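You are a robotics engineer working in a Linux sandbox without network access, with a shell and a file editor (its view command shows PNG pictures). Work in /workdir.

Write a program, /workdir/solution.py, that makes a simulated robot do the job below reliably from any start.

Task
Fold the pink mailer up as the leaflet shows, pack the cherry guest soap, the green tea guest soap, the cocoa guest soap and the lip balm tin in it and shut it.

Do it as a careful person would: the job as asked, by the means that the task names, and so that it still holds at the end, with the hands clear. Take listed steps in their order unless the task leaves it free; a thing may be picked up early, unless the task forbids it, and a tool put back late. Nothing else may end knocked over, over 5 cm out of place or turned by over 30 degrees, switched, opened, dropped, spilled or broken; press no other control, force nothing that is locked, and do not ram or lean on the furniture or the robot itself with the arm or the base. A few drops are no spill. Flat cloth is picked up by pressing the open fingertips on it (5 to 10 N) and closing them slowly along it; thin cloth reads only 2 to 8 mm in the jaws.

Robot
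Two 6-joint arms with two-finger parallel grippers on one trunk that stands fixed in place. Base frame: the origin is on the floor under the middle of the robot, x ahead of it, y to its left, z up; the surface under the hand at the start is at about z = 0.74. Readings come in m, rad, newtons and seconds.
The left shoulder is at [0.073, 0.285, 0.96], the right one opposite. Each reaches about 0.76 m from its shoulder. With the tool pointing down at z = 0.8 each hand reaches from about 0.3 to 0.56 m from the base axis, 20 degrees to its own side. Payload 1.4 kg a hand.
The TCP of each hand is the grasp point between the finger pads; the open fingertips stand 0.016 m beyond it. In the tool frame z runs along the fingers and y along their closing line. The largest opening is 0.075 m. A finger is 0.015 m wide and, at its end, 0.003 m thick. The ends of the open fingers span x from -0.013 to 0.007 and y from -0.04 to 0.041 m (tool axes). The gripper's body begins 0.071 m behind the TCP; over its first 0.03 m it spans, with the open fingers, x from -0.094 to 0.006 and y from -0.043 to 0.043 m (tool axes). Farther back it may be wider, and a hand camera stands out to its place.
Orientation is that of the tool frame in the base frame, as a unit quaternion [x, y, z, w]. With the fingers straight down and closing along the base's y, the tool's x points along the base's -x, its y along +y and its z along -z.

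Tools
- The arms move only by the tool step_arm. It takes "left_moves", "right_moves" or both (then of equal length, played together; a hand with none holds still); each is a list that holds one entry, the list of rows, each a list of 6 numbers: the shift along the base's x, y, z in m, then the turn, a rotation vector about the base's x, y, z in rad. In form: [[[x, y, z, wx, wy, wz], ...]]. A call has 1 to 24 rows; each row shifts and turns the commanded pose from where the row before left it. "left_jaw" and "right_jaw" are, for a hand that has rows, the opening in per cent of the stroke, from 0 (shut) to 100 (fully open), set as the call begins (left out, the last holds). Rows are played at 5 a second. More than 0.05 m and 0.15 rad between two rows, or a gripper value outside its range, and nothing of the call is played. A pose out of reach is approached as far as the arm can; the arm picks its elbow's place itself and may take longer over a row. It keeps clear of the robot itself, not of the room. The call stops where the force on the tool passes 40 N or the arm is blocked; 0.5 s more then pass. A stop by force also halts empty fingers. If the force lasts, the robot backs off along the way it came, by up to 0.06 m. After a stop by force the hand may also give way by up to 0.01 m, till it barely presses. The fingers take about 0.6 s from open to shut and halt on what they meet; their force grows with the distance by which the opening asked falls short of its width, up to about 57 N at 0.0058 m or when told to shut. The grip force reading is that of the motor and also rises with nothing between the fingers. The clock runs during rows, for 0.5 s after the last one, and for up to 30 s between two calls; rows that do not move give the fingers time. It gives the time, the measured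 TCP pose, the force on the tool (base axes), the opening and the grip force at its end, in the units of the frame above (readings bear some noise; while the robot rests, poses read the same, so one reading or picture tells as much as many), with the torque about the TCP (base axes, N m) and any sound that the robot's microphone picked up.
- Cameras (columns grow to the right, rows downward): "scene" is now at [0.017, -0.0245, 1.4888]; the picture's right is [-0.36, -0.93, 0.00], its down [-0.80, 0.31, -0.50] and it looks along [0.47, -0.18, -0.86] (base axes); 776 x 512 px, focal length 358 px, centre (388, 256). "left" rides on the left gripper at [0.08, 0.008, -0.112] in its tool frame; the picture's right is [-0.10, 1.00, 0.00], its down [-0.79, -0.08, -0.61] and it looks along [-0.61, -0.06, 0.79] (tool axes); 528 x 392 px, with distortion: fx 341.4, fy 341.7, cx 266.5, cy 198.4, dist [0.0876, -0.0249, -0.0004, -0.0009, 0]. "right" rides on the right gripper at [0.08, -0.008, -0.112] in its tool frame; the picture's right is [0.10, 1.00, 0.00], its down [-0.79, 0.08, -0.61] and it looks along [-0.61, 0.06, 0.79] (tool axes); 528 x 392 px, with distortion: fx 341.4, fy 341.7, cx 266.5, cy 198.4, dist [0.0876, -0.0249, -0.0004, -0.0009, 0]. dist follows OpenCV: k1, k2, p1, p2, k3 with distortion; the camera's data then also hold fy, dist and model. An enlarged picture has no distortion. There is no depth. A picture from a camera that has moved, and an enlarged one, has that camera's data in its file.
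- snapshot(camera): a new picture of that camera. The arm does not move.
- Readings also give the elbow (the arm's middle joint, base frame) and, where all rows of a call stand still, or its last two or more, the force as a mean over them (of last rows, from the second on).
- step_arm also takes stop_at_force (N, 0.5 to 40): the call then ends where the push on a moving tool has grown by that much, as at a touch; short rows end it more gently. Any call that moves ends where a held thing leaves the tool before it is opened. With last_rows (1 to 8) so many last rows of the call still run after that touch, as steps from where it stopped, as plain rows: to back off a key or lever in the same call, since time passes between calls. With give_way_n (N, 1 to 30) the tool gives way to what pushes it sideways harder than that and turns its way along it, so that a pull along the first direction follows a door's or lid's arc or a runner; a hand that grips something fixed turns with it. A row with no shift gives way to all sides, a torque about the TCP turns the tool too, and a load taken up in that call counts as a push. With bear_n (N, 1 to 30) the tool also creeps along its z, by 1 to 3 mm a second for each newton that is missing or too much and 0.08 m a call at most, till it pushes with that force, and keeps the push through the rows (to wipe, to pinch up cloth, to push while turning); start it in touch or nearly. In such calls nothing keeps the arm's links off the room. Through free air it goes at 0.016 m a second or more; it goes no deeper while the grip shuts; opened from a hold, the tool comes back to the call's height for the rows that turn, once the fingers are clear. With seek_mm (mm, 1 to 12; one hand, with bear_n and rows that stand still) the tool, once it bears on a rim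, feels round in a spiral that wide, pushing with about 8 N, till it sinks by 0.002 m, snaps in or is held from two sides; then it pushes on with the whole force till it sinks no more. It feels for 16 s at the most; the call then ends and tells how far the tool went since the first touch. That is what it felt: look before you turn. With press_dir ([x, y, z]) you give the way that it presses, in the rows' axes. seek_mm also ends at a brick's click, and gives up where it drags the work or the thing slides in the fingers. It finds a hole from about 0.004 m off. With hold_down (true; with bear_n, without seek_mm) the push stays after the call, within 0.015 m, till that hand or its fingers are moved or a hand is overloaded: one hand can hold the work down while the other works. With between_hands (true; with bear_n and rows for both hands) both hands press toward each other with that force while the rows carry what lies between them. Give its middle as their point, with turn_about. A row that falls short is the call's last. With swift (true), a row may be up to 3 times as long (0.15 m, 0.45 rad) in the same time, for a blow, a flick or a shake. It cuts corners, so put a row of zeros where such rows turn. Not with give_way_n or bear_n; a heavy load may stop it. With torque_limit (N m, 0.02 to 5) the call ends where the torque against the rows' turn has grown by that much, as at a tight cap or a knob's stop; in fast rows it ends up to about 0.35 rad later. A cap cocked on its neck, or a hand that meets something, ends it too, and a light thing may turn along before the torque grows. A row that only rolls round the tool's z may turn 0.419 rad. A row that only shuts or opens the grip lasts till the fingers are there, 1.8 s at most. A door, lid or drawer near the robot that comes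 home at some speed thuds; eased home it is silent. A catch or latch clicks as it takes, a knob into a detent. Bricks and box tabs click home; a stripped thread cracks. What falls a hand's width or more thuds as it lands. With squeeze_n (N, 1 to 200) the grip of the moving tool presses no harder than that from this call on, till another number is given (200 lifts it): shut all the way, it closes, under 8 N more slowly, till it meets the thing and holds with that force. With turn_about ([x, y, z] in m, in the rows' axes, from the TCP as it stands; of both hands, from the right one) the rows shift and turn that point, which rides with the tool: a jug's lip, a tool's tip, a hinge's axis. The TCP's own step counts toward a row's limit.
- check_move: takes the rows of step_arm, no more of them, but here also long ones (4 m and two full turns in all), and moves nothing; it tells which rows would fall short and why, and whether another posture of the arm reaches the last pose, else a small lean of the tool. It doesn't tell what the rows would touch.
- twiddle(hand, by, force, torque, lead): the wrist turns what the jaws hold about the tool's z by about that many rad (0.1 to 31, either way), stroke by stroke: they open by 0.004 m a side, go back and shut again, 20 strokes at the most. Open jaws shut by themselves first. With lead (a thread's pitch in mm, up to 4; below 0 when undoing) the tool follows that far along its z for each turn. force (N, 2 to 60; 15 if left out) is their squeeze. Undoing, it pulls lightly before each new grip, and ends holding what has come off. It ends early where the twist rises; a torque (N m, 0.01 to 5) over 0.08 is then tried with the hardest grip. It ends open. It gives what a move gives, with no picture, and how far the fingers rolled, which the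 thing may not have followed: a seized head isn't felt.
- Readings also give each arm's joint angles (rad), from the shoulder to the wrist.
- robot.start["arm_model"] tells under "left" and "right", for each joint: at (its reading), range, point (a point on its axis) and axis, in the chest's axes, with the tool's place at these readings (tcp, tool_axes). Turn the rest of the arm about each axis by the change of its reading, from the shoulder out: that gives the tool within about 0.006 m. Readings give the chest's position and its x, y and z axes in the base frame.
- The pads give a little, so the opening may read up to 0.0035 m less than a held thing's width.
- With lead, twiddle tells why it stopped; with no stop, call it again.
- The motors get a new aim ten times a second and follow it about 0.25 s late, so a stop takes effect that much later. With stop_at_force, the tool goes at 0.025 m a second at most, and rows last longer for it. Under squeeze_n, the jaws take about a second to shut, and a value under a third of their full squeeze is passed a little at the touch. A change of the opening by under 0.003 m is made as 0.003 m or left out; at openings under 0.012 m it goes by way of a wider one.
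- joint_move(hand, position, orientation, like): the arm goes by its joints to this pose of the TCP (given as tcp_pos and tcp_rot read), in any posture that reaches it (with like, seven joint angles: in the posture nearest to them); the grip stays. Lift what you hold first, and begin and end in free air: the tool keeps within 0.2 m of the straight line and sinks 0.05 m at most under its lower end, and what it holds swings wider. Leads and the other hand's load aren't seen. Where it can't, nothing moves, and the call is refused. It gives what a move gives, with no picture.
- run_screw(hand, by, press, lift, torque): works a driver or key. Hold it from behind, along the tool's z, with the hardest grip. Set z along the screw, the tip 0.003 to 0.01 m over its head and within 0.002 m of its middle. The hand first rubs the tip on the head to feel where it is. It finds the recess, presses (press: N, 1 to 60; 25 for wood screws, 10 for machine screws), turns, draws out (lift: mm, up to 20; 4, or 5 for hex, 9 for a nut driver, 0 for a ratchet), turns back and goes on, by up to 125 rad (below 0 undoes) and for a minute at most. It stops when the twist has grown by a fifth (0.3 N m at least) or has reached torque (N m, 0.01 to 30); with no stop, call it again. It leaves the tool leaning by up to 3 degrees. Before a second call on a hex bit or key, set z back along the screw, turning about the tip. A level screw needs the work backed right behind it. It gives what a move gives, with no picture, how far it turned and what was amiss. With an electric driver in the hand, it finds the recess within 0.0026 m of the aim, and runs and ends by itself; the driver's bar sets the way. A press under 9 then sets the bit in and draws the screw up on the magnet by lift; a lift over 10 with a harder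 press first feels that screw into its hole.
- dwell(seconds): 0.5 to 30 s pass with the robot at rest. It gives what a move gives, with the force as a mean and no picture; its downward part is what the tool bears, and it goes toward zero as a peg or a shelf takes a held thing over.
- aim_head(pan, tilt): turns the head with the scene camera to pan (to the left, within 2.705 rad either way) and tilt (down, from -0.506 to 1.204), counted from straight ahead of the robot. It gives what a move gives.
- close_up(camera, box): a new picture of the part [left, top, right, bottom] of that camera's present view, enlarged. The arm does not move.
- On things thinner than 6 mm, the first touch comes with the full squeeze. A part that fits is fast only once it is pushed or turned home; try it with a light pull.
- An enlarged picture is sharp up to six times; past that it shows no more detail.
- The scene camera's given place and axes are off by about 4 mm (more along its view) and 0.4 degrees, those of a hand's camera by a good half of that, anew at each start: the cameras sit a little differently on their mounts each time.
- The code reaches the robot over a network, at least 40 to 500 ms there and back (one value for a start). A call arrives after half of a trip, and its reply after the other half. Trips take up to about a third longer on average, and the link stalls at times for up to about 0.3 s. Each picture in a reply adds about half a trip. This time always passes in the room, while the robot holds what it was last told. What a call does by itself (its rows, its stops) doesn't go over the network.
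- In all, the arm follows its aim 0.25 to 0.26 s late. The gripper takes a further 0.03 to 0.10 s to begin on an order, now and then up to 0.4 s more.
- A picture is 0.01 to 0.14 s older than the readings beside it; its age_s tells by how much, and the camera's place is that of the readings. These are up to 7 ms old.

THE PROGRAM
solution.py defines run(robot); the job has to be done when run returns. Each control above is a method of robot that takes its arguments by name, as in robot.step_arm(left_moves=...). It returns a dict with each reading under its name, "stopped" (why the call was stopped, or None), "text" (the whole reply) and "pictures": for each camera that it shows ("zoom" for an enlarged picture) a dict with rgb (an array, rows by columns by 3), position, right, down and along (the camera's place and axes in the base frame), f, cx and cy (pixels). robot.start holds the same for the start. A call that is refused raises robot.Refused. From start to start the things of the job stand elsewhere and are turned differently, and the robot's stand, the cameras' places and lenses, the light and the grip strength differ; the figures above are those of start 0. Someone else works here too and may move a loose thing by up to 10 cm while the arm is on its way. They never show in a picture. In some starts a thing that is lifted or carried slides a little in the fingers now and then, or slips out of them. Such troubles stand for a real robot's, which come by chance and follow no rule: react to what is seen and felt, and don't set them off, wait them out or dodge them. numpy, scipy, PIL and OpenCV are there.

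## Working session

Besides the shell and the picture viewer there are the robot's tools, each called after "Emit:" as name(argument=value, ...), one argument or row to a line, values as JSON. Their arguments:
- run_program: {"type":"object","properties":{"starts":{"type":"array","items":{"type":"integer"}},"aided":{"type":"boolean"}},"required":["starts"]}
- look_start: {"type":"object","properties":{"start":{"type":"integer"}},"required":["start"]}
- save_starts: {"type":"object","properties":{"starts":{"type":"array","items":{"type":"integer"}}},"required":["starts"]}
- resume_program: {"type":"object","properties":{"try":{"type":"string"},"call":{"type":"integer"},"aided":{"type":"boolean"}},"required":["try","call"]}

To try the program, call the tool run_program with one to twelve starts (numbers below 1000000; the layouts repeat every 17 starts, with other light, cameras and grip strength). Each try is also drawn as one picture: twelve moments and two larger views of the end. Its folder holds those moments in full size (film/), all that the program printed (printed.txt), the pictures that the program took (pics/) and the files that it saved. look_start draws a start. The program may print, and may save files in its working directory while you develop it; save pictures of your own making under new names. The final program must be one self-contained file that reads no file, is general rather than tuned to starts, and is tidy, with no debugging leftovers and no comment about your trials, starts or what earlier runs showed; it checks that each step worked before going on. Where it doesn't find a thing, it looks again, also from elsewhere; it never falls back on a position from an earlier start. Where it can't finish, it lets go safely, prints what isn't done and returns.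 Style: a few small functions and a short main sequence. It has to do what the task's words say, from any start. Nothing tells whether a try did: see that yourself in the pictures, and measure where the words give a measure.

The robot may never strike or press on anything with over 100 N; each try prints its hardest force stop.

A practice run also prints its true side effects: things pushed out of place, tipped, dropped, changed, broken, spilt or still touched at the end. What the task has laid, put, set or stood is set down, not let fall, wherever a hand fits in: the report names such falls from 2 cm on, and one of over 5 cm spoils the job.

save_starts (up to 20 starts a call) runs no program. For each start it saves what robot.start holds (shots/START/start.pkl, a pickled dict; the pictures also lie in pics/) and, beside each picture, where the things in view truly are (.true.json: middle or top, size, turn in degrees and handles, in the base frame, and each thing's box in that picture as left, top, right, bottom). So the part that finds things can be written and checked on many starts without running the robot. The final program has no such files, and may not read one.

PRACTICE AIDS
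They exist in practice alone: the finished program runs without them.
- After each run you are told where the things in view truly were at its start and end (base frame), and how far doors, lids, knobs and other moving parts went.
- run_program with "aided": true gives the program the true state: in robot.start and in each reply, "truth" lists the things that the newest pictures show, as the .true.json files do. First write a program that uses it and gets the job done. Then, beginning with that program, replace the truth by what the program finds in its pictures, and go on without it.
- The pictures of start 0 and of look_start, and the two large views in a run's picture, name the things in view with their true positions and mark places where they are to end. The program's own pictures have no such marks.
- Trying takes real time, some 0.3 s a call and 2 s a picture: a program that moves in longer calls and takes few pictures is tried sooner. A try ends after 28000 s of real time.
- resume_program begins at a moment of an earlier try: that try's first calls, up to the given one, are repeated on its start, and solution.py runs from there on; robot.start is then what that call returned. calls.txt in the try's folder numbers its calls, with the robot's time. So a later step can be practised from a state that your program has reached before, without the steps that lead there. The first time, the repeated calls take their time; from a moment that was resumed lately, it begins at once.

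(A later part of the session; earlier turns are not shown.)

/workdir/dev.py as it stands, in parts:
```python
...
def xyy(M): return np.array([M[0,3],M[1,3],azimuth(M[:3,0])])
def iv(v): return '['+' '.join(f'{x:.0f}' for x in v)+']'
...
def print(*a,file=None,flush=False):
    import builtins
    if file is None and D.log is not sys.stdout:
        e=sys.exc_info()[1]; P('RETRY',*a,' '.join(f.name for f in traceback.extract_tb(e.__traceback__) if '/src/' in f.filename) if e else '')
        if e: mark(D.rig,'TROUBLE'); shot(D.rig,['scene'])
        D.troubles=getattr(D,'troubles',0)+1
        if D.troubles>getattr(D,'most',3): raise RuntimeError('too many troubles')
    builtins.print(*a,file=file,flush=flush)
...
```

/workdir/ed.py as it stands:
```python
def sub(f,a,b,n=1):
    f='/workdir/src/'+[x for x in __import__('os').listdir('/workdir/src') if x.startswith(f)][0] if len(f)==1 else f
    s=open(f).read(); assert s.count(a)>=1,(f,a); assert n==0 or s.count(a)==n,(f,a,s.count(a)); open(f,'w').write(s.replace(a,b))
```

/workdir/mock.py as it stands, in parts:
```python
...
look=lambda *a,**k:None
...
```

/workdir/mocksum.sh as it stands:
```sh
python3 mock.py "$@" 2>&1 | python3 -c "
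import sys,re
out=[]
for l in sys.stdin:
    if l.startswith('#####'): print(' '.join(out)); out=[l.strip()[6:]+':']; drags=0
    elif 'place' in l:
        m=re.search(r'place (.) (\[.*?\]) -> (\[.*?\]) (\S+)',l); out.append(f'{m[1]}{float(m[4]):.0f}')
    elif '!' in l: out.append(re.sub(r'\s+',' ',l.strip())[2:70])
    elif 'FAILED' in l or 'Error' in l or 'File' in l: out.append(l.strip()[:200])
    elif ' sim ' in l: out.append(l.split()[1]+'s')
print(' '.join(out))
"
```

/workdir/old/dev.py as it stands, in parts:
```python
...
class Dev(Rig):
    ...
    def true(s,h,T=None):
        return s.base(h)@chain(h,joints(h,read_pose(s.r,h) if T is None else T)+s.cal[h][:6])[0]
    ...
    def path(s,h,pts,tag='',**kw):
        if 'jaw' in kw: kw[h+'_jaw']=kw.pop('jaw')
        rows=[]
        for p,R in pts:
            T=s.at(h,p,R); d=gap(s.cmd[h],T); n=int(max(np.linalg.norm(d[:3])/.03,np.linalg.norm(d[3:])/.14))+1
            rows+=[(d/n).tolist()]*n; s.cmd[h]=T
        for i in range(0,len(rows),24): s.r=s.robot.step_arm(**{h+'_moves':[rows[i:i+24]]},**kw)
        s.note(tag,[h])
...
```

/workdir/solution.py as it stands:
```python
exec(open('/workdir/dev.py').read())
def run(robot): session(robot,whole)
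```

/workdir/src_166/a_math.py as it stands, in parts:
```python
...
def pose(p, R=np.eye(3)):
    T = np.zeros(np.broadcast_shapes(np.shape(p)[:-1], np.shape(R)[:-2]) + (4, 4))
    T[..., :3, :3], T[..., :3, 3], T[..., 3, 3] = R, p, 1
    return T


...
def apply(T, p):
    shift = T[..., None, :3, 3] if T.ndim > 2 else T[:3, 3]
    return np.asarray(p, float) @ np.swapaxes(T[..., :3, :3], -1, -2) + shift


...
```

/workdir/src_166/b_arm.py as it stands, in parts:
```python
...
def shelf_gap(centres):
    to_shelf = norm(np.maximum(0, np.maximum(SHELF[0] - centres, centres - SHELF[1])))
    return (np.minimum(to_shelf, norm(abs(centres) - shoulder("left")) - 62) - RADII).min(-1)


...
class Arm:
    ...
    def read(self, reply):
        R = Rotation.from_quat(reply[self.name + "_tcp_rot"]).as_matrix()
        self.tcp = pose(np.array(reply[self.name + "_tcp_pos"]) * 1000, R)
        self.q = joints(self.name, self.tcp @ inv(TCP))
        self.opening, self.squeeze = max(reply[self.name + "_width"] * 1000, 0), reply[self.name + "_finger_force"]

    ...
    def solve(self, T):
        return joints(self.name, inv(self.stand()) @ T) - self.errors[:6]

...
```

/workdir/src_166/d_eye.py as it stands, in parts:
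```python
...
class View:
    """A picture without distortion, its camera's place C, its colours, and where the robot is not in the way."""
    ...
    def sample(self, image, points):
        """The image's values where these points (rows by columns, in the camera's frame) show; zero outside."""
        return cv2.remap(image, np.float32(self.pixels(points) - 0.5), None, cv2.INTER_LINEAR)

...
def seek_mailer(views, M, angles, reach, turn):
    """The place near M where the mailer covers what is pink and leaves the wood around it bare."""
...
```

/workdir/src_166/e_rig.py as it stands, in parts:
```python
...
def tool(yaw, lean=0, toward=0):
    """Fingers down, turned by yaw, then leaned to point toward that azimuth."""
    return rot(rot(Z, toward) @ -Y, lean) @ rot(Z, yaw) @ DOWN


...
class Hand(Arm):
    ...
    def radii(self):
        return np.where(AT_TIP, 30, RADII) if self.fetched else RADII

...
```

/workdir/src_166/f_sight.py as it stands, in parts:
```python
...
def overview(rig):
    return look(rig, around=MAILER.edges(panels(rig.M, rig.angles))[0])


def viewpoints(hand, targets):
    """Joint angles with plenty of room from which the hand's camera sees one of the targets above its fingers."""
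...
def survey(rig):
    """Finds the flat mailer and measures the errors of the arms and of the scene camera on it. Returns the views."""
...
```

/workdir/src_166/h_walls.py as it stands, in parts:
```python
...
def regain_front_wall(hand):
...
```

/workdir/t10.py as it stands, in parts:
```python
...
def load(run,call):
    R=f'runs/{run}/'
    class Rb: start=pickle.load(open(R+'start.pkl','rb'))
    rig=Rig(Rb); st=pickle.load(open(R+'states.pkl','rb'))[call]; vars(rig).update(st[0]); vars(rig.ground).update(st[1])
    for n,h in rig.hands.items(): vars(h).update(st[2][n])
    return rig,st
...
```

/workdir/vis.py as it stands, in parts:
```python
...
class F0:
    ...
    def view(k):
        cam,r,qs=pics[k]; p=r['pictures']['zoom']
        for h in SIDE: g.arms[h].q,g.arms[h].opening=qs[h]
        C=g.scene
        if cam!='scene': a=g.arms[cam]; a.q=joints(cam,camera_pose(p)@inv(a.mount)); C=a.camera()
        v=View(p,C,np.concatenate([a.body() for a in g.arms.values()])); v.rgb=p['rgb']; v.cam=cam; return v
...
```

```bash
cd /workdir; cat src/h_walls.py; grep -h -A1 "=== .* hold_box" runs/16[256]_start*/log.txt | grep place | awk '{print $10}' | head -0; for R in runs/16[56]_start*; do echo "$R $(grep -B40 '=== .* prop_walls' $R/log.txt | grep -E 'hold_box/press_down|  place' | tail -2 | cut -c1-75 | tr '\n' ' ')"; done
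```

```text
# A finger gets under the flat front wall so: it butts against the edge with one corner of its tip, then rolls over onto
# the other corner and leans, which wedges the edge up. The floor then swings up while the other hand pins the back wall.
EDGE, LEAD, TRAIL, BUTT = np.array([(-127, 50, 0), (-6, -37.5, 0), (6, -37.5, 0), (6.3, 0, -2)])
SWUNG = dict(swing=72, back=72, front=-3)


def prying(yaw, roll, lean):
    return rot(Y, -lean) @ rot(X, -roll) @ tool(yaw - 90)


def butt_keys(more=0):
    return [key(EDGE + [u, 0, z], prying(8, 0, 9), force, LEAD, jaw=75)
            for u, z, force in ((-14, 25, ZERO), (-14, 8, ZERO), (-11, -1, -(3 + more) * Z), (0, -1, BUTT + more * (X - Z)))]


def wedge_keys(corner):
    return [key(corner, prying(*way), part * BUTT, TRAIL, jaw=75) for *way, part in ((8, 20, 9, 1), (-3, 28, 34, 1), (0, 28, 40, 0.8))]


def swing_keys():
    return [key(apply(frames(np.eye(4), dict(swing=b, front=f))["front"], EDGE + [0, 4, 1]), prying(0, 25, lean),
                rot(Y, b) @ [push, 0, 1.3], [0, -jaw / 2, -depth], jaw=jaw, swing=b, back=b, front=f)
            for b, f, depth, lean, jaw, push in ((8, 3, 8, 40, 75, 3), (16, 5, 12, 40, 75, 3), (30, 8, 25, 40, 75, 2),
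                                                 (44, 8, 38, 38, 25, 1), (44, 8, 38, 38, 3, 0))]


def entry_keys():
    return [butt_keys()[3], wedge_keys(EDGE + 12 * Y)[2], *swing_keys()[1:4]]


def held_key(hand, **state):
    return Key(hand.panel("front", **state) @ pinch((-96, 41), -23, 1), ZERO, ZERO, ZERO, 3, {})


def front_jobs(hand):
    return [(hand, k) for k in (*entry_keys(), held_key(hand, **SWUNG), held_key(hand, front=48), held_key(hand, front=90))] + \
           [(hand.mate, key(p, tilt(0, *way))) for p, way in (((98, -40, 3), (8, 32)), ((140, 105, 65), (5, 55)))]


def lay_out(rig):
    """Slides the flat mailer to where a hand gets under its front wall best; returns that hand."""
    for _ in range(8):
        way, _, hand = min(((*best_way(rig, front_jobs(hand), 1.0), hand) for hand in rig.hands.values()), key=lambda plan: plan[1])
        if not len(way):
            break
        drag(rig, way)
    return hand


def pin_back_wall(hand):
    mate, spots = hand.mate, np.array([(98, v, 2) for v in (-30, -10, 10)])
    k = key(np.repeat(spots, len(PRESSING), 0), np.tile(PRESSING, (3, 1, 1)), [-3, 0, -15])
    k = hand.choose([k, k._replace(state=SWUNG)], np.repeat([0, 0.5, 1], len(PRESSING)),
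                    mates=[(mate.posture(e.T), e.jaw) for e in (*entry_keys(), held_key(mate, **SWUNG))])[0][0]
    arrive(hand, backed(k, up=30))
    touch_down(hand, k)
    hand.bear(k._replace(T=hand.place(), force=-14 * Z), step=8, turn=0.06)


def butt(hand):
    """Slides a fingertip along the table against the front edge; pressing harder if it hops onto the card."""
    for more in (1, 2.5, 4):
        hover, low, down, against = butt_keys(more)
        arrive(hand, hover)
        hand.do(low, keep=0.5)
        hand.do(down, step=5, turn=0.03)
        hand.do(against, step=6, turn=0.04)
        if apply(hand.place(), LEAD)[0] < EDGE[0] + 16:
            return
        hand.withdraw(up=25)
    raise Trouble("the finger does not catch the front edge")


def take_front_wall(hand):
    hand.park()
    pin_back_wall(hand.mate)
    butt(hand)
    hand.do(*wedge_keys(apply(hand.place(), TRAIL)), turn=0.11)
    *swing, narrow, shut = swing_keys()
    hand.do(*swing, step=20)
    hand.do(narrow, jaw=25, step=20)
    hand.do(shut, jaw=0, rest=2, squeeze_n=200)
    hand.expect(swing=47, back=47, front=6)
    note_grip(hand, "front")


def break_back_crease(hand):
    """Swings the floor further up while the other hand pins the back wall, then lays it down with the front wall half up."""
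    hand.do(*[carry(hand, rot(Y, b) @ [1, 0, 1], swing=b, front=SWUNG["front"]) for b in (60, SWUNG["swing"])], step=20, rest=10)
    hand.expect(**SWUNG)
    hand.mate.withdraw(back=70)
    hand.mate.park()
    hand.do(*[carry(hand, -Z, 150 * Y, swing=b, front=f) for b, f in ((55, 8), (35, 22), (15, 38))])
    hand.do(carry(hand, -4 * Z, 200 * Y, swing=0, front=48), step=15)
    hand.expect(swing=0, back=26, front=48)


def behind_lid(hand, care, stages, onward=False):
    """Keys that push the lid from behind, for stages of a spot on it, a force, a distance and a state. The first is in free air,
    or where the hand is if it goes onward. Care tells how much it matters that the fingers touch with their tips."""
    stages = [under(hand, ["lid", "wing"], spot, push, off, lid=1.5 * push, **state) for spot, push, off, state in stages]
    first = (Key(hand.place()[None], ZERO, ZERO, ZERO, 0, None), np.zeros(1)) if onward else (backed(stages[0][0], 70), stages[0][1])
    return sweep(hand, [(k, care * cost ** 2) for k, cost in [first, *stages]], 30)


def floor_key(hand):
    """The fingers stand open round the front wall that they held, and the inner one presses on the floor."""
    R = carry(hand, front=95).T[:3, :3]
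    return key((-26, hand.grip[1, 3], CARD), R, -12 * Z, [0, 37.5 * np.sign(R[0, 1]), 0], jaw=75)


def lid_jobs(hand):
    return [(hand, key(p, tilt(0, *way))) for p, way in (((165, 90, 75), (-8, 78)), ((112, 76, 90), (-15, 65)), ((60, 66, 90), (-18, 45)))] + \
           [(hand.mate, k) for k in (carry(hand.mate), tipped(hand.mate, front=38), carry(hand.mate, front=90), floor_key(hand.mate))]


def raise_front_wall(hand):
    hand.bearing = None
    hand.do(*[carry(hand, -4 * Z, 250 * Y, front=f) for f in (60, 76, 91)])
    hand.expect(front=90)
    hand.do(carry(hand, -2 * Z))


def pin_floor(hand):
    k = floor_key(hand)
    hand.go(jaw=75, rest=2)
    touch_down(hand, k)
    hand.bear(k._replace(T=hand.place()), step=8, turn=0.06)
    hand.expect(front=58)


def regain_front_wall(hand):
    hand.bearing = None
    hand.do(carry(hand, front=90))
    hand.go(jaw=0, rest=4)
    hand.expect(front=90)
    note_grip(hand, "front")
    press_down(hand)


def raise_back_wall(hand):
    """Gets behind the lid while the other hand tips the box, and breaks the back crease while it pins the floor.
    Then it overfolds the back wall and waits for the crease to set, with the front wall leaned out of the lid's way."""
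    rig, mate = hand.rig, hand.mate
    hold_box(mate, lid_jobs, back=15)
    first = hand.angle("back")
    stages = [(spot, push, off, dict(back=max(back, first + 18), front=front)) for spot, push, off, back, front in (
        ((176, 88), 0.5, 0, 42, 90), ((176, 84), 1, 0, 62, 90), ((170, 78), 1.5, 0, 80, 90), ((162, 70), 2, 0, 100, 90),
        ((156, 66), 2.5, 0, 120, 70), ((152, 62), 3, 0, 142, 50), ((160, 80), 0, 10, 110, 50), ((170, 100), 0, 25, 84, 50))]
    outside, beneath, *_ = behind_lid(hand, 10, [((176, 90), 0, 18, dict(roll=18, lift=24, swing=9, back=min(first, 20))), *stages])
    arrive(hand, backed(outside, 15))
    mate.bear(tipped(mate, front=38))
    hand.do(outside, beneath)
    mate.do(carry(mate, -3 * Z), step=15)
    raise_front_wall(mate)
    pin_floor(mate)
    hand.expect(back=max(first, 34))
    track(rig, [look(rig, hand), overview(rig)], {"back": 10, "front": 10})
    _, *keys, returning, clear = behind_lid(hand, 10, stages, onward=True)
    hand.do(keys[0], keep=0.6, step=20)
    hand.do(*keys[1:4], step=20, rest=5)
    hand.do(*map(backed, keys[2:0:-1]))
    regain_front_wall(mate)
    for k in keys[2:]:
        mate.bearing = mate.command(carry(mate, -11 * Z, front=k.state["front"]))
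        hand.do(k, step=20, rest=30 * (k is keys[-1]))
    hand.do(returning, clear)
    hand.expect(back=70, lid=0, front=50)
    inspect(hand, back=30)
    note_grip(mate, "front")
    require(hand.angle("back") > 55, "the back wall does not stay up")
runs/165_start206    place r [442 -14 -42] -> [352 -29 -0] 7.7 [27 54 11 99] [43 77 15 99] ri 148 hold_box/press_down l[-51 37 37]P[-3 1 -6]w2.5/60  
runs/165_start209    place r [430 -49 -42] -> [370 -139 -0] 3.1 [15 65 11 99] [39 105 29 99]  149 hold_box/press_down l[-55 50 30]P[-1 -1 -11]w2.2/53  
runs/165_start212    place r [405 -87 -49] -> [345 -117 -13] 14.4 [14 34 11 99] [24 81 29 99] 179 hold_box/press_down l[-57 37 29]P[-1 -0 -11]w2.3/53  
runs/165_start215    place r [418 -16 -34] -> [388 -46 8] 10.3 [27 96 11 99] [49 115 25 99] r 115 hold_box/press_down l[-55 36 42]P[-1 -0 -11]w2.5/59  
runs/165_start218    place r [460 -68 -46] -> [400 -98 -4] 3.3 [28 91 11 99] [22 132 68 99] r 128 hold_box/press_down l[-56 39 34]P[-1 0 -10]w2.4/59  
runs/165_start219    place l [465 -100 29] -> [405 -55 -7] 2.7 [30 111 11 99] [42 125 78 99]  128 hold_box/press_down r[-61 43 42]P[-1 1 -8]w2.6/51  M[402 -78 -7 0] 
runs/165_start220    place r [452 -92 -44] -> [377 -137 -2] 7.1 [19 73 11 99] [39 104 75 99]  131 hold_box/press_down l[-57 41 39]P[-1 0 -10]w2.6/55  
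runs/165_start221    place r [440 -132 -26] -> [380 -192 -2] 4.5 [16 66 11 99] [14 118 66 99] 133 hold_box/press_down l[-58 44 33]P[-1 -1 -12]w2.3/57  
runs/165_start222    place l [507 15 30] -> [417 45 0] 2.8 [36 105 11 99] [25 146 74 99] rim  114 hold_box/press_down r[-48 41 44]P[-2 -1 -11]w2.5/53  
runs/165_start226    place r [414 -56 -42] -> [384 -131 0] 3.0 [19 74 11 99] [35 119 25 99] r 178 hold_box/press_down l[-56 46 42]P[-2 -1 -10]w2.6/53  
runs/166_start206    place r [417 -21 -43] -> [327 -21 -1] 25.6 [25 30 11 99] [43 52 19 99] r 152 hold_box/press_down l[-59 23 35]P[-1 0 -10]w2.4/59  M[335 -26 -1 0] 
runs/166_start209    place r [421 -77 -45] -> [376 -152 -3] 7.6 [15 65 11 99] [26 113 13 99]  165 hold_box/press_down l[-55 30 27]P[-2 -0 -10]w2.2/53  
runs/166_start220    place r [446 -111 -36] -> [386 -111 6] 16.0 [14 89 11 99] [51 103 62 99] 130 hold_box/press_down l[-62 29 30]P[-1 0 -11]w2.2/55  M[398 -114 5 0] 
runs/166_start221    place r [414 -167 -32] -> [384 -182 -2] 14.4 [17 70 11 99] [18 120 70 99 135 hold_box/press_down l[-57 24 38]P[-1 0 -10]w2.5/57  
runs/166_start226    place r [422 -72 -44] -> [362 -132 -2] 9.7 [14 59 11 99] [40 99 29 99] r 197 hold_box/press_down l[-59 38 33]P[-1 -0 -10]w2.2/53  M[374 -125 -2 0] 
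runs/166_start227    place r [459 -134 -31] -> [384 -164 -1] 30.2 [14 72 11 99] [30 112 73 99 163 hold_box/press_down l[-58 13 39]P[-1 0 -11]w2.5/59  
runs/166_start228    place r [394 -31 -40] -> [379 -76 2] 6.4 [26 81 11 99] [48 108 18 99] ri 150 hold_box/press_down l[-59 36 41]P[-1 -0 -12]w2.6/60  
runs/166_start229    place r [403 -84 -48] -> [358 -84 -6] 31.1 [21 55 11 99] [41 96 22 99] r 168 hold_box/press_down l[-64 27 43]P[-1 0 -10]w2.6/52 F=88 M[371 -79 -6 0] 
runs/166_start231    place r [492 -76 -39] -> [387 -136 3] 8.8 [15 83 11 99] [44 110 74 99] r 117 hold_box/press_down l[-58 30 43]P[-1 -0 -11]w2.7/54 F=87 
runs/166_start234    place r [449 -98 -47] -> [374 -173 -5] 4.5 [15 59 11 99] [20 105 44 99]  182 hold_box/press_down l[-59 36 43]P[-1 -0 -11]w2.7/52  
runs/166_start241    place r [420 -173 -32] -> [375 -188 -2] 12.3 [14 61 11 99] [23 111 63 99 153 hold_box/press_down l[-58 14 30]P[-1 0 -11]w2.0/48  
runs/166_start242    place r [425 -54 -38] -> [425 -69 4] 23.4 [13 119 11 99] [36 146 18 99]  135 hold_box/press_down l[-62 29 42]P[-1 -0 -11]w2.6/56  M[424 -70 3 0] 
```

```bash
cd /workdir; cat > /tmp/e1.py <<'E'
from ed import sub
sub('e_rig','''    """What is known of the table: its front edge, and how far each cell is from anything on it and from anything tall."""''',
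'''    """What is known of the table: its front edge, its ends (beyond which walls may stand), and how far each cell is from
    anything on it and from anything tall. Till more of it is seen, it is taken to end just beside the robot."""''')
sub('e_rig','''        self.edge, self.distances = 0.0, np.full((2, 220, 340), 200.0)''','''        self.edge, self.ends, self.distances = 0.0, (-470, 470), np.full((2, 220, 340), 200.0)''')
sub('e_rig','''            self.bare[k] += clear & (view.sample(table, points) > 0.7)
''','''            self.bare[k] += clear & (view.sample(table, points) > 0.7)
        across = [*self.CELLS[0, (self.bare[0] > 0.5 * self.seen[0]).sum(0) > 20, 1], *self.ends]
        self.ends = min(across), max(across)
''')
sub('e_rig','''"""A cost for rows of the slack to the joints' ends and the gaps to shelf, laid table, mailer and other arm."""''',
'''"""A cost for rows of the slack to the joints' ends and the gaps to shelf or walls, laid table, mailer and other arm."""''')
sub('e_rig','''the gaps to shelf, laid table, mailer and other arm.
        The mailer''','''the gaps to shelf or walls, laid table, mailer and other arm.
        The mailer''')
sub('e_rig','''        gaps = [np.degrees(np.minimum(q - LOW, HIGH - q).min(-1)), np.minimum(shelf_gap(read), shelf_gap(true) + 5),
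''','''        walls = (np.minimum(true[..., 1] - ground.ends[0], ground.ends[1] - true[..., 1]) - RADII).min(-1)
        gaps = [np.degrees(np.minimum(q - LOW, HIGH - q).min(-1)), np.min([shelf_gap(read), shelf_gap(true) + 5, walls], 0),
''')
sub('e_rig','''        balls, radii, mate = true[..., use, :], self.radii[use], self.mate
''','''        balls, radii, mate, ground = true[..., use, :], self.radii[use], self.mate, self.rig.ground
''')
sub('e_rig','''(self.rig.ground.gap(balls) - radii).min(-1))''','''(ground.gap(balls) - radii).min(-1))''')
sub('f_sight','''    before = overview(rig)
    shots =''','''    rig.ground.add(look(rig), rig.M)
    before = overview(rig)
    shots =''')
E
cat ed.py; python3 /tmp/e1.py; cat mock.py | head -70; cat devmode.sh
```

```text
def sub(f,a,b,n=1):
    f='/workdir/src/'+[x for x in __import__('os').listdir('/workdir/src') if x.startswith(f)][0] if len(f)==1 else f
    s=open(f).read(); assert s.count(a)>=1,(f,a); assert n==0 or s.count(a)==n,(f,a,s.count(a)); open(f,'w').write(s.replace(a,b))
exec(open('/workdir/dev.py').read())
from lay import L
class Mock:
    class Refused(Exception): pass
    def __init__(s,n):
        s.start=pickle.load(open(f'/workdir/shots/{n}/start.pkl','rb')); s.r=dict(s.start); s.r['stopped']=None; s.r['text']=''
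        s.T={h:pose(s.r[h+'_tcp_pos'],Rotation.from_quat(s.r[h+'_tcp_rot']).as_matrix()) for h in SIDE}
    def step_arm(s,**kw):
        r=s.r=dict(s.r); k=3 if kw.get('swift') else 1; assert len({len(kw[h+'_moves'][0]) for h in SIDE if h+'_moves' in kw})==1
        for h in SIDE:
            if h+'_moves' not in kw: continue
            rows=np.array(kw[h+'_moves'][0]); assert len(rows)<=24 and norm(rows[:,:3]).max()<.05*k and norm(rows[:,3:]).max()<.15*k,rows
            for w in rows: s.T[h]=pose(s.T[h][:3,3]+w[:3],spin(w[3:])@s.T[h][:3,:3])
            r[h+'_tcp_pos']=s.T[h][:3,3]; r[h+'_tcp_rot']=Rotation.from_matrix(s.T[h][:3,:3]).as_quat()
            if h+'_jaw' in kw: r[h+'_width']=max(kw[h+'_jaw']*.00075,.009 if 'lock' in caller() or 'close_wall' in caller() or 'clamp' in caller() else .039 if 'pick' in caller() else .002)
        r['clock']+=len(rows)*.2+.8; r['heard']='click' if 'lock' in caller() else None; return r
    def joint_move(s,**kw): P('   ! joint_move',caller()); return s.r
def world(n):
    os.makedirs('/tmp/off',exist_ok=True); os.chdir('/tmp/off')
    rig=Rig(Spy(Mock(n))); T=L[n]; t=T['pink mailer']; rig.M=pose([*np.array(t['centre'][:2])*1e3,740],rot(Z,t['yaw']+90))
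    g=rig.ground; g.seen[:]=1; g.bare[:]=1; C=g.CELLS
    edge=MAILER.edges(panels(rig.M,{}))[0][:,0].min()-30; g.bare[:,C[...,0]<edge]=0
    for a,b in (('cherry guest soap','green tea guest soap'),('cocoa guest soap','lip balm tin')):
        if a in T and b in T:
            B=pose((np.array(T[a]['centre'])+T[b]['centre'])*500,rot(Z,T[a]['yaw']+90)); p=apply(inv(B),C); g.bare[0][(abs(p[...,0])<103)&(abs(p[...,1])<43)]=0
    g.bare[:,(C[...,0]>rig.M[0,3]+300)&(C[...,1]>rig.M[1,3]+230)]=0; g.settle([pose(ZERO)])
    rig.goods={k.replace(' guest',''):pose([*np.array(v['centre'][:2])*1e3,748],rot(Z,v['yaw']+YAW)) for k,v in T.items() if k.replace(' guest','') in SLOTS}
    for k in SLOTS: rig.goods.setdefault(k,pose([400,-400 if SLOTS[k][1]<0 or k==TIN else 400,748]))
    return rig
YAW=90
sight=lambda *a:True
look=lambda *a,**k:None
def track(rig,v,loose={}):
    rig.reply['clock']+=.8
    if 'stand_lid' in caller() and loose.get('back')==5: rig.angles['back']=88
    return True
_lean=Arm.leaning
def leaning(s,q,*a,**k):
    r=_lean(s,q,*a,**k)
    if q.ndim>1: return r
    if (r<LOW).any() or (r>HIGH).any(): P('   ! leaned out of range',caller(),np.degrees(np.minimum(r-LOW,HIGH-r)))
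    return q
Arm.leaning=leaning
def send(s,aims,**kw):
    r=_send(s,aims,**kw)
    for h,path in aims.items():
        m=h.room(np.array(path),h.opening).min(0)
        if (m<[3,8,3,2,10]).any(): P('   ! tight',h.name,caller(),iv(m))
    return r
Rig.send=send
def mark(rig,name): pass
if __name__=='__main__':
    quiet=len(sys.argv)>3
    if quiet: Hand.choose=_choose; sweep=_sweep
    for n in map(int,sys.argv[1:]):
        rig=world(n); P('#####',n); t0=time.time()
        try:
            for h in rig.hands.values(): h.park()
            for step in MOCK if 'MOCK' in globals() else (fold_box,pack_goods,close_box): step(rig)
        except Trouble as e: P('FAILED',e,' '.join(f.name for f in traceback.extract_tb(e.__traceback__)))
        P(f'   sim {rig.reply["clock"]:.0f} cpu {time.time()-t0:.1f}')
printf "exec(open('/workdir/dev.py').read())\ndef run(robot): session(robot,whole)\n" > solution.pyTraceback (most recent call last):
  File "/tmp/e1.py", line 2, in <module>
    sub('e_rig','''    """What is known of the table: its front edge, and how far each cell is from anything on it and from anything tall."""''',
    ~~~^^^^^^^^^^^^^^^^^^^^^^^^^^^^^^^^^^^^^^^^^^^^^^^^^^^^^^^^^^^^^^^^^^^^^^^^^^^^^^^^^^^^^^^^^^^^^^^^^^^^^^^^^^^^^^^^^^^^^^^^^^^^^^^^^^^^^^^^^^
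    '''    """What is known of the table: its front edge, its ends (beyond which walls may stand), and how far each cell is from
    ^^^^^^^^^^^^^^^^^^^^^^^^^^^^^^^^^^^^^^^^^^^^^^^^^^^^^^^^^^^^^^^^^^^^^^^^^^^^^^^^^^^^^^^^^^^^^^^^^^^^^^^^^^^^^^^^^^^^^^^^^^^^
        anything on it and from anything tall. Till more of it is seen, it is taken to end just beside the robot."""''')
        ^^^^^^^^^^^^^^^^^^^^^^^^^^^^^^^^^^^^^^^^^^^^^^^^^^^^^^^^^^^^^^^^^^^^^^^^^^^^^^^^^^^^^^^^^^^^^^^^^^^^^^^^^^^^^^^^
  File "/workdir/ed.py", line 3, in sub
    s=open(f).read(); assert s.count(a)>=1,(f,a); assert n==0 or s.count(a)==n,(f,a,s.count(a)); open(f,'w').write(s.replace(a,b))
      ~~~~^^^
FileNotFoundError: [Errno 2] No such file or directory: 'e_rig'
```

```bash
cd /workdir; sed -i "s/sub('e_rig'/sub('e'/; s/sub('f_sight'/sub('f'/" /tmp/e1.py; python3 - <<'E'
s=open('/tmp/e1.py').read()
i=s.index("sub('f'")
s=s[:i]+"""sub('f','''    rig.M = seek_mailer(views + [look(rig)], rig.M, {}, 250, 60)[0]
''','''    views.append(look(rig))
    rig.M = seek_mailer(views, rig.M, {}, 250, 60)[0]
    rig.ground.add(views[-1], rig.M)
''')
sub('h','''def regain_front_wall(hand):
    hand.bearing = None
''','''def regain_front_wall(hand):
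    \"\"\"Pinches the front wall again, nearer to its end: the box gives way sideways as the fingers set the wall upright.\"\"\"
    hand.bearing, hand.grip = None, pose(14 * Y) @ hand.grip
''')
"""
open('/tmp/e1.py','w').write(s)
E
PYTHONPATH=. python3 /tmp/e1.py; sed -i 's/g.settle(\[pose(ZERO)\])/g.settle([pose(ZERO)]); g.ends=(rig.M[1,3]-650,max(470,rig.M[1,3]+635))/' mock.py; diff -r src src_166
cat > t25.py <<'E'
exec(open('t10.py').read().split("if __name__")[0])
import glob
for R in sorted(glob.glob('runs/166_start*')+glob.glob('runs/165_start2[12][2589]'),key=lambda R:int(R.split('start')[1])%17):
    if not os.path.exists(R+'/survey.pkl'): continue
    M,items,vs=pickle.load(open(R+'/survey.pkl','rb'))
    class Rb: start=pickle.load(open(R+'/start.pkl','rb'))
    rig=Rig(Rb); rig.M=M; rig.ground.add(View(*vs[-1]),M); o=[]
    for h in rig.hands.values():
        h.q=h.aim=h.solve(pose([240,350*SIDE[h.name],930],tool(20*SIDE[h.name])))
    for h in rig.hands.values():
        side=SIDE[h.name]*Y
        for targets in (apply(rig.M, [ZERO, 80 * X, 70 * side]), [rig.M[:3, 3] + 60 * X + 300 * side]):
            e=rig.ground.ends; n=len(viewpoints(h,targets)); rig.ground.ends=(-470,470); n2=len(viewpoints(h,targets)); rig.ground.ends=(-2000,2000); o.append(f'{len(viewpoints(h,targets))}>{n}>{n2}'); rig.ground.ends=e
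    print(int(R.split('start')[1])%17,iv(xyy(M)),iv(rig.ground.ends),*o)
E
python3 t25.py
```

```text
diff -r src/e_rig.py src_166/e_rig.py
4,5c4
<     """What is known of the table: its front edge, its ends (beyond which walls may stand), and how far each cell is from
<     anything on it and from anything tall. Till more of it is seen, it is taken to end just beside the robot."""
---
>     """What is known of the table: its front edge, and how far each cell is from anything on it and from anything tall."""
10c9
<         self.edge, self.ends, self.distances = 0.0, (-470, 470), np.full((2, 220, 340), 200.0)
---
>         self.edge, self.distances = 0.0, np.full((2, 220, 340), 200.0)
20,21d18
<         across = [*self.CELLS[0, (self.bare[0] > 0.5 * self.seen[0]).sum(0) > 20, 1], *self.ends]
<         self.ends = min(across), max(across)
124c121
<     """A cost for rows of the slack to the joints' ends and the gaps to shelf or walls, laid table, mailer and other arm."""
---
>     """A cost for rows of the slack to the joints' ends and the gaps to shelf, laid table, mailer and other arm."""
177c174
<         """For joint angles: the slack to the joints' ends (degrees) and the gaps to shelf or walls, laid table, mailer and other arm.
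---
>         """For joint angles: the slack to the joints' ends (degrees) and the gaps to shelf, laid table, mailer and other arm.
182,184c179,180
<         balls, radii, mate, ground = true[..., use, :], self.radii[use], self.mate, self.rig.ground
<         walls = (np.minimum(true[..., 1] - ground.ends[0], ground.ends[1] - true[..., 1]) - RADII).min(-1)
<         gaps = [np.degrees(np.minimum(q - LOW, HIGH - q).min(-1)), np.min([shelf_gap(read), shelf_gap(true) + 5, walls], 0),
---
>         balls, radii, mate = true[..., use, :], self.radii[use], self.mate
>         gaps = [np.degrees(np.minimum(q - LOW, HIGH - q).min(-1)), np.minimum(shelf_gap(read), shelf_gap(true) + 5),
187c183
<             gaps[2] = np.minimum(gaps[2], (ground.gap(balls) - radii).min(-1))
---
>             gaps[2] = np.minimum(gaps[2], (self.rig.ground.gap(balls) - radii).min(-1))
diff -r src/f_sight.py src_166/f_sight.py
109,111c109
<     views.append(look(rig))
<     rig.M = seek_mailer(views, rig.M, {}, 250, 60)[0]
<     rig.ground.add(views[-1], rig.M)
---
>     rig.M = seek_mailer(views + [look(rig)], rig.M, {}, 250, 60)[0]
diff -r src/h_walls.py src_166/h_walls.py
135,136c135
<     """Pinches the front wall again, nearer to its end: the box gives way sideways as the fingers set the wall upright."""
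<     hand.bearing, hand.grip = None, pose(14 * Y) @ hand.grip
---
>     hand.bearing = None
0 [456 -182 -6] [-845 485] 327>327>327 299>294>288 1009>1009>824 300>300>34
1 [468 53 23] [-635 695] 882>882>867 317>311>152 578>578>578 317>317>245
2 [306 -39 -17] [-690 510] 856>856>856 336>277>241 936>936>928 327>327>164
3 [435 -198 16] [-795 475] 364>364>364 306>302>301 1048>1048>853 306>302>19
4 [370 -62 -25] [-595 580] 766>766>766 365>353>281 1012>1012>992 370>316>171
5 [289 -123 -1] [-805 525] 702>702>702 329>316>291 847>847>791 342>342>95
5 [289 -125 -1] [-795 530] 702>702>702 329>316>291 843>843>787 344>344>95
6 [478 -180 -1] [-820 470] 289>289>289 267>256>256 933>933>768 262>261>26
7 [301 -36 -20] [-600 630] 858>858>858 322>319>230 928>928>922 320>294>164
8 [310 -74 4] [-755 575] 813>813>813 342>329>269 960>960>936 341>341>147
8 [310 -73 4] [-755 575] 813>813>813 342>329>268 957>957>933 342>342>147
10 [469 -97 -23] [-790 535] 450>450>450 296>288>250 948>948>900 299>299>103
11 [385 -43 -26] [-700 635] 783>783>783 377>372>271 1001>1001>984 375>369>195
13 [386 -164 4] [-830 475] 523>523>523 349>333>333 1037>1037>886 353>353>55
14 [414 -112 -19] [-725 580] 592>592>592 348>348>303 1044>1044>971 353>348>104
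15 [454 -88 29] [-755 470] 638>638>638 328>271>271 894>894>867 326>326>127
16 [439 -132 -4] [-800 535] 512>512>512 322>317>290 1022>1022>933 318>318>80
```

```bash
cd /workdir; (bash mocksum.sh 0 1 2 3 4 5 6 7 8 > /tmp/m1.txt & bash mocksum.sh 9 10 11 12 13 14 15 16 > /tmp/m2.txt; wait); cat /tmp/m1.txt /tmp/m2.txt | cut -c1-400; bash devmode.sh; cp -r src src_168
```

```text
0: l2 r24 l1 r26 r3 r4 l2 r1 l861 r2 667s
1: l2 r0 l1 l2 r2 l0 l1 r1 639s
2: l2 r3 l2 r6 l1 r23 r1 r4 l3 r1 l1 r1 658s
3: l3 r47 l2 r48 l1 r46 r3 r3 l2 r1 l18 r2 683s
4: l2 r4 l0 r14 r1 r11 l4 r0 l2 r1 651s
5: l6 r13 l3 r11 l2 r37 l1 r65 r1 r4 l2 r1 l44 r2 691s
6: l2 r34 l2 r32 l2 r35 l1 r32 r12 r6 l3 r1 l1339 r2 695s
7: l2 r3 l2 r9 l1 r19 r1 tight right stand_walls/raise_back_wall [18 177 2 99 99] r3 l2 r1 l1 r1 673s
8: l7 r8 l4 r6 l3 r5 l2 r5 l2 r4 r2 r4 l2 r1 l3 r1 705s

9: l3 r4 l2 r4 l1 r3 r2 r3 l2 r0 l3 r1 687s
10: l1 r8 tight left hold_front/break_back_crease [29 193 141 99 6] tight right hold_front/break_back_crease [16 277 29 99 6] tight right break_back_crease/withdraw [13 276 29 99 -2] tight right park/travel [14 273 106 99 -2] r1 r4 l3 r0 l3 r2 637s
11: l1 r4 r1 r4 l2 r1 l1 r1 625s
12: l2 r7 l2 r8 l1 r8 r1 r3 l2 r1 l1 r1 667s
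13: l2 r14 l2 r10 l1 r14 r1 r3 l2 r1 l474 r2 687s
14: l3 r4 l1 r3 r1 r3 l2 r0 l2 r1 649s
15: l2 r2 l2 r1 l0 l2 r2 l0 l2 r1 640s
16: l2 r5 l2 r5 l1 r5 r2 r2 l2 r0 l2 r2 691s
```

Emit:
run_program(
  starts=[234,229,227,241,206,221,222,213,215,216,218,219],
  aided=true,
)

```text
start 234: the program ran to its end; ended at 804 s after 475 calls; force stops 0; side effects: none; picture: runs/168_start234/film.png
truly, at the start (base frame, m): pink mailer middle [0.373, -0.16, 0.741], turned -86.0 degrees; cherry guest soap middle [0.438, 0.176, 0.757], turned 101.0 degrees; pink mailer inside top [0.377, -0.16, 0.743], turned -86.0 degrees; green tea guest soap middle [0.34, 0.156, 0.757], turned 101.0 degrees; cocoa guest soap middle [0.433, -0.527, 0.757], turned 73.0 degrees; lip balm tin middle [0.338, -0.497, 0.757], turned 73.0 degrees; pink mailer left front ear middle [0.269, -0.039, 0.741], turned to -0.0 degrees (shut 90.0, open 0.0); pink mailer right front ear middle [0.289, -0.295, 0.741], turned to -0.0 degrees (shut 90.0, open 0.0); pink mailer right wall top middle [0.386, -0.329, 0.741], turned to 0.0 degrees (shut 90.0, open 0.0); pink mailer left wall top middle [0.359, 0.01, 0.741], turned to 0.0 degrees (shut 90.0, open 0.0); pink mailer right inner wall middle [0.389, -0.363, 0.741], turned to 0.0 degrees (shut 90.0, open 0.0); pink mailer left inner wall middle [0.357, 0.044, 0.741], turned to 0.0 degrees (shut 90.0, open 0.0); pink mailer right outer wall middle [0.383, -0.294, 0.741], turned to 0.0 degrees (shut 90.0, open 0.0); pink mailer left outer wall middle [0.362, -0.025, 0.741], turned to 0.0 degrees (shut 90.0, open 0.0); sample board middle [0.386, -0.512, 0.744], turned 73.0 degrees; pink mailer front wall middle [0.278,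 -0.167, 0.741], turned to 0.0 degrees (shut 90.0, open 0.0)
truly, at the end (base frame, m): pink mailer middle [0.373, -0.068, 0.741], turned -103.0 degrees; cherry guest soap middle [0.415, -0.026, 0.752], turned -8.0 degrees; pink mailer inside top [0.377, -0.068, 0.743], turned -103.0 degrees; green tea guest soap middle [0.354, -0.055, 0.752], turned 166.0 degrees; sample board middle [0.386, -0.512, 0.744], turned 72.0 degrees; order board middle [0.389, 0.166, 0.744], turned 101.0 degrees; pink mailer right wall top middle [0.35, -0.165, 0.805], turned to 89.9 degrees (shut 90.0, open 0.0); pink mailer right front ear middle [0.315, -0.157, 0.772], turned to 89.6 degrees (shut 90.0, open 0.0); pink mailer right outer wall middle [0.349, -0.168, 0.773], turned to 89.6 degrees (shut 90.0, open 0.0); pink mailer right inner wall middle [0.351, -0.161, 0.774], turned to 89.5 degrees (shut 90.0, open 0.0); pink mailer right lid wing middle [0.351, -0.157, 0.779], turned to 89.1 degrees (shut 90.0, open 0.0); pink mailer right back ear middle [0.383, -0.173, 0.771], turned to 89.6 degrees (shut 90.0, open 0.0); pink mailer left front ear middle [0.361, 0.038, 0.772], turned to 89.6 degrees (shut 90.0, open 0.0); pink mailer left wall top middle [0.396, 0.03, 0.805], turned to 89.5 degrees (shut 90.0, open 0.0); pink mailer left outer wall middle [0.397, 0.033, 0.773], turned to 89.6 degrees (shut 90.0, open 0.0); pink mailer left inner wall middle [0.395, 0.026, 0.774], turned to 89.8 degrees (shut 90.0, open 0.0)
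truly, parts that move: pink mailer left front ear turns from 90 (shut) to 0 (open) degrees: -0 at the start, -0 to 158.7 on the way, 89.6 at the end; pink mailer right front ear turns from 90 (shut) to 0 (open) degrees: -0 at the start, -0 to 157.5 on the way, 89.6 at the end; pink mailer right wall top turns from 90 (shut) to 0 (open) degrees: 0 at the start, 0 to 98.1 on the way, 89.9 at the end; pink mailer left wall top turns from 90 (shut) to 0 (open) degrees: 0 at the start, 0 to 90.5 on the way, 89.5 at the end; pink mailer right inner wall turns from 90 (shut) to 0 (open) degrees: 0 at the start, 0 to 109.7 on the way, 89.5 at the end; pink mailer left inner wall turns from 90 (shut) to 0 (open) degrees: 0 at the start, 0 to 110.3 on the way, 89.8 at the end; pink mailer right outer wall turns from 90 (shut) to 0 (open) degrees: 0 at the start, 0 to 90.4 on the way, 89.6 at the end; pink mailer left outer wall turns from 90 (shut) to 0 (open) degrees: 0 at the start, 0 to 90.5 on the way, 89.6 at the end

start 229: the program ran to its end; ended at 792 s after 491 calls; force stops 0; side effects: none; picture: runs/168_start229/film.png
truly, at the start (base frame, m): pink mailer middle [0.317, -0.068, 0.741], turned -85.0 degrees; cherry guest soap middle [0.292, 0.235, 0.757], turned -107.0 degrees; pink mailer inside top [0.321, -0.067, 0.743], turned -85.0 degrees; green tea guest soap middle [0.388, 0.206, 0.757], turned -107.0 degrees; cocoa guest soap middle [0.401, -0.453, 0.757], turned 67.0 degrees; lip balm tin middle [0.309, -0.414, 0.757], turned 67.0 degrees; pink mailer left outer wall middle [0.306, 0.067, 0.741], turned to 0.0 degrees (shut 90.0, open 0.0); pink mailer left front ear middle [0.212, 0.052, 0.741], turned to -0.0 degrees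 (shut 90.0, open 0.0); pink mailer left wall top middle [0.303, 0.102, 0.741], turned to 0.0 degrees (shut 90.0, open 0.0); pink mailer right outer wall middle [0.329, -0.202, 0.741], turned to 0.0 degrees (shut 90.0, open 0.0); pink mailer right wall top middle [0.331, -0.237, 0.741], turned to 0.0 degrees (shut 90.0, open 0.0); pink mailer left inner wall middle [0.3, 0.136, 0.741], turned to 0.0 degrees (shut 90.0, open 0.0); pink mailer right inner wall middle [0.334, -0.271, 0.741], turned to 0.0 degrees (shut 90.0, open 0.0); pink mailer front wall middle [0.222, -0.076, 0.741], turned to 0.0 degrees (shut 90.0, open 0.0); pink mailer left back ear middle [0.4, 0.068, 0.741], turned to 0.0 degrees (shut 90.0, open 0.0); pink mailer right back ear middle [0.422, -0.188, 0.741], turned to 0.0 degrees (shut 90.0, open 0.0)
truly, at the end (base frame, m): pink mailer middle [0.394, -0.017, 0.741], turned -97.0 degrees; cherry guest soap middle [0.436, 0.026, 0.752], turned 179.0 degrees; pink mailer inside top [0.398, -0.017, 0.743], turned -97.0 degrees; green tea guest soap middle [0.376, -0.002, 0.752], turned 167.0 degrees; sample board middle [0.355, -0.434, 0.744], turned 67.0 degrees; order board middle [0.34, 0.221, 0.744], turned -107.0 degrees; pink mailer left wall top middle [0.407, 0.082, 0.804], turned to 90.5 degrees (shut 90.0, open 0.0); pink mailer right wall top middle [0.381, -0.116, 0.805], turned to 90.1 degrees (shut 90.0, open 0.0); pink mailer left front ear middle [0.372, 0.087, 0.772], turned to 89.6 degrees (shut 90.0, open 0.0); pink mailer left outer wall middle [0.408, 0.086, 0.773], turned to 89.6 degrees (shut 90.0, open 0.0); pink mailer right outer wall middle [0.381, -0.12, 0.773], turned to 89.6 degrees (shut 90.0, open 0.0); pink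 mailer right front ear middle [0.346, -0.112, 0.772], turned to 89.6 degrees (shut 90.0, open 0.0); pink mailer left inner wall middle [0.407, 0.079, 0.773], turned to 88.9 degrees (shut 90.0, open 0.0); pink mailer left lid wing middle [0.406, 0.075, 0.779], turned to 89.1 degrees (shut 90.0, open 0.0); pink mailer right inner wall middle [0.382, -0.113, 0.773], turned to 89.3 degrees (shut 90.0, open 0.0); pink mailer right lid wing middle [0.382, -0.109, 0.779], turned to 89.1 degrees (shut 90.0, open 0.0)
truly, parts that move: pink mailer left outer wall turns from 90 (shut) to 0 (open) degrees: 0 at the start, 0 to 90.4 on the way, 89.6 at the end; pink mailer left front ear turns from 90 (shut) to 0 (open) degrees: -0 at the start, -0 to 154.1 on the way, 89.6 at the end; pink mailer left wall top turns from 90 (shut) to 0 (open) degrees: 0 at the start, 0 to 98.2 on the way, 90.5 at the end; pink mailer right outer wall turns from 90 (shut) to 0 (open) degrees: 0 at the start, 0 to 90.4 on the way, 89.6 at the end; pink mailer right wall top turns from 90 (shut) to 0 (open) degrees: 0 at the start, -0.3 to 98.2 on the way, 90.1 at the end; pink mailer left inner wall turns from 90 (shut) to 0 (open) degrees: 0 at the start, 0 to 109 on the way, 88.9 at the end; pink mailer right inner wall turns from 90 (shut) to 0 (open) degrees: 0 at the start, -0.2 to 108.6 on the way, 89.3 at the end; pink mailer front wall turns from 90 (shut) to 0 (open) degrees: 0 at the start, 0 to 91.4 on the way, 89.2 at the end
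Trouble: the left hand is held up by the other arm.

start 227: the program ran to its end; ended at 841 s after 513 calls; force stops 0; side effects: none; picture: runs/168_start227/film.png
truly, at the start (base frame, m): pink mailer middle [0.466, -0.187, 0.741], turned -92.0 degrees; cherry guest soap middle [0.435, 0.124, 0.757], turned -90.0 degrees; pink mailer inside top [0.47, -0.187, 0.743], turned -92.0 degrees; green tea guest soap middle [0.535, 0.124, 0.757], turned -90.0 degrees; cocoa guest soap middle [0.421, -0.5, 0.757], turned -90.0 degrees; lip balm tin middle [0.521, -0.5, 0.757], turned -90.0 degrees; sample board middle [0.471, -0.5, 0.744], turned -90.0 degrees; order board middle [0.485, 0.124, 0.744], turned -90.0 degrees; pink mailer right inner wall middle [0.458, -0.391, 0.741], turned to 0.0 degrees (shut 90.0, open 0.0); pink mailer right front ear middle [0.367, -0.312, 0.741], turned to -0.0 degrees (shut 90.0, open 0.0); pink mailer right wall top middle [0.46, -0.356, 0.741], turned to 0.0 degrees (shut 90.0, open 0.0); pink mailer right outer wall middle [0.461, -0.322, 0.741], turned to 0.0 degrees (shut 90.0, open 0.0)
truly, at the end (base frame, m): pink mailer middle [0.376, -0.08, 0.741], turned -98.0 degrees; cherry guest soap middle [0.413, -0.034, 0.752], turned 169.0 degrees; green tea guest soap middle [0.361, -0.065, 0.752], turned 169.0 degrees; pink mailer right wall top middle [0.362, -0.179, 0.805], turned to 89.9 degrees (shut 90.0, open 0.0); pink mailer right outer wall middle [0.362, -0.182, 0.773], turned to 89.6 degrees (shut 90.0, open 0.0); pink mailer right inner wall middle [0.363, -0.175, 0.774], turned to 89.5 degrees (shut 90.0, open 0.0); pink mailer right lid wing middle [0.363, -0.171, 0.779],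 turned to 89.1 degrees (shut 90.0, open 0.0); sample board middle [0.471, -0.5, 0.744], turned -90.0 degrees; order board middle [0.485, 0.124, 0.744], turned -90.0 degrees; pink mailer left wall top middle [0.39, 0.02, 0.804], turned to 90.6 degrees (shut 90.0, open 0.0); pink mailer left front ear middle [0.355, 0.024, 0.772], turned to 89.6 degrees (shut 90.0, open 0.0); pink mailer left outer wall middle [0.391, 0.023, 0.773], turned to 89.6 degrees (shut 90.0, open 0.0); pink mailer left inner wall middle [0.39, 0.016, 0.773], turned to 88.8 degrees (shut 90.0, open 0.0); pink mailer left lid wing middle [0.389, 0.012, 0.779], turned to 89.1 degrees (shut 90.0, open 0.0); pink mailer lid middle [0.377, -0.08, 0.802], turned to 90.9 degrees (shut 90.0, open 0.0); pink mailer front wall middle [0.313, -0.071, 0.773], turned to 89.2 degrees (shut 90.0, open 0.0)
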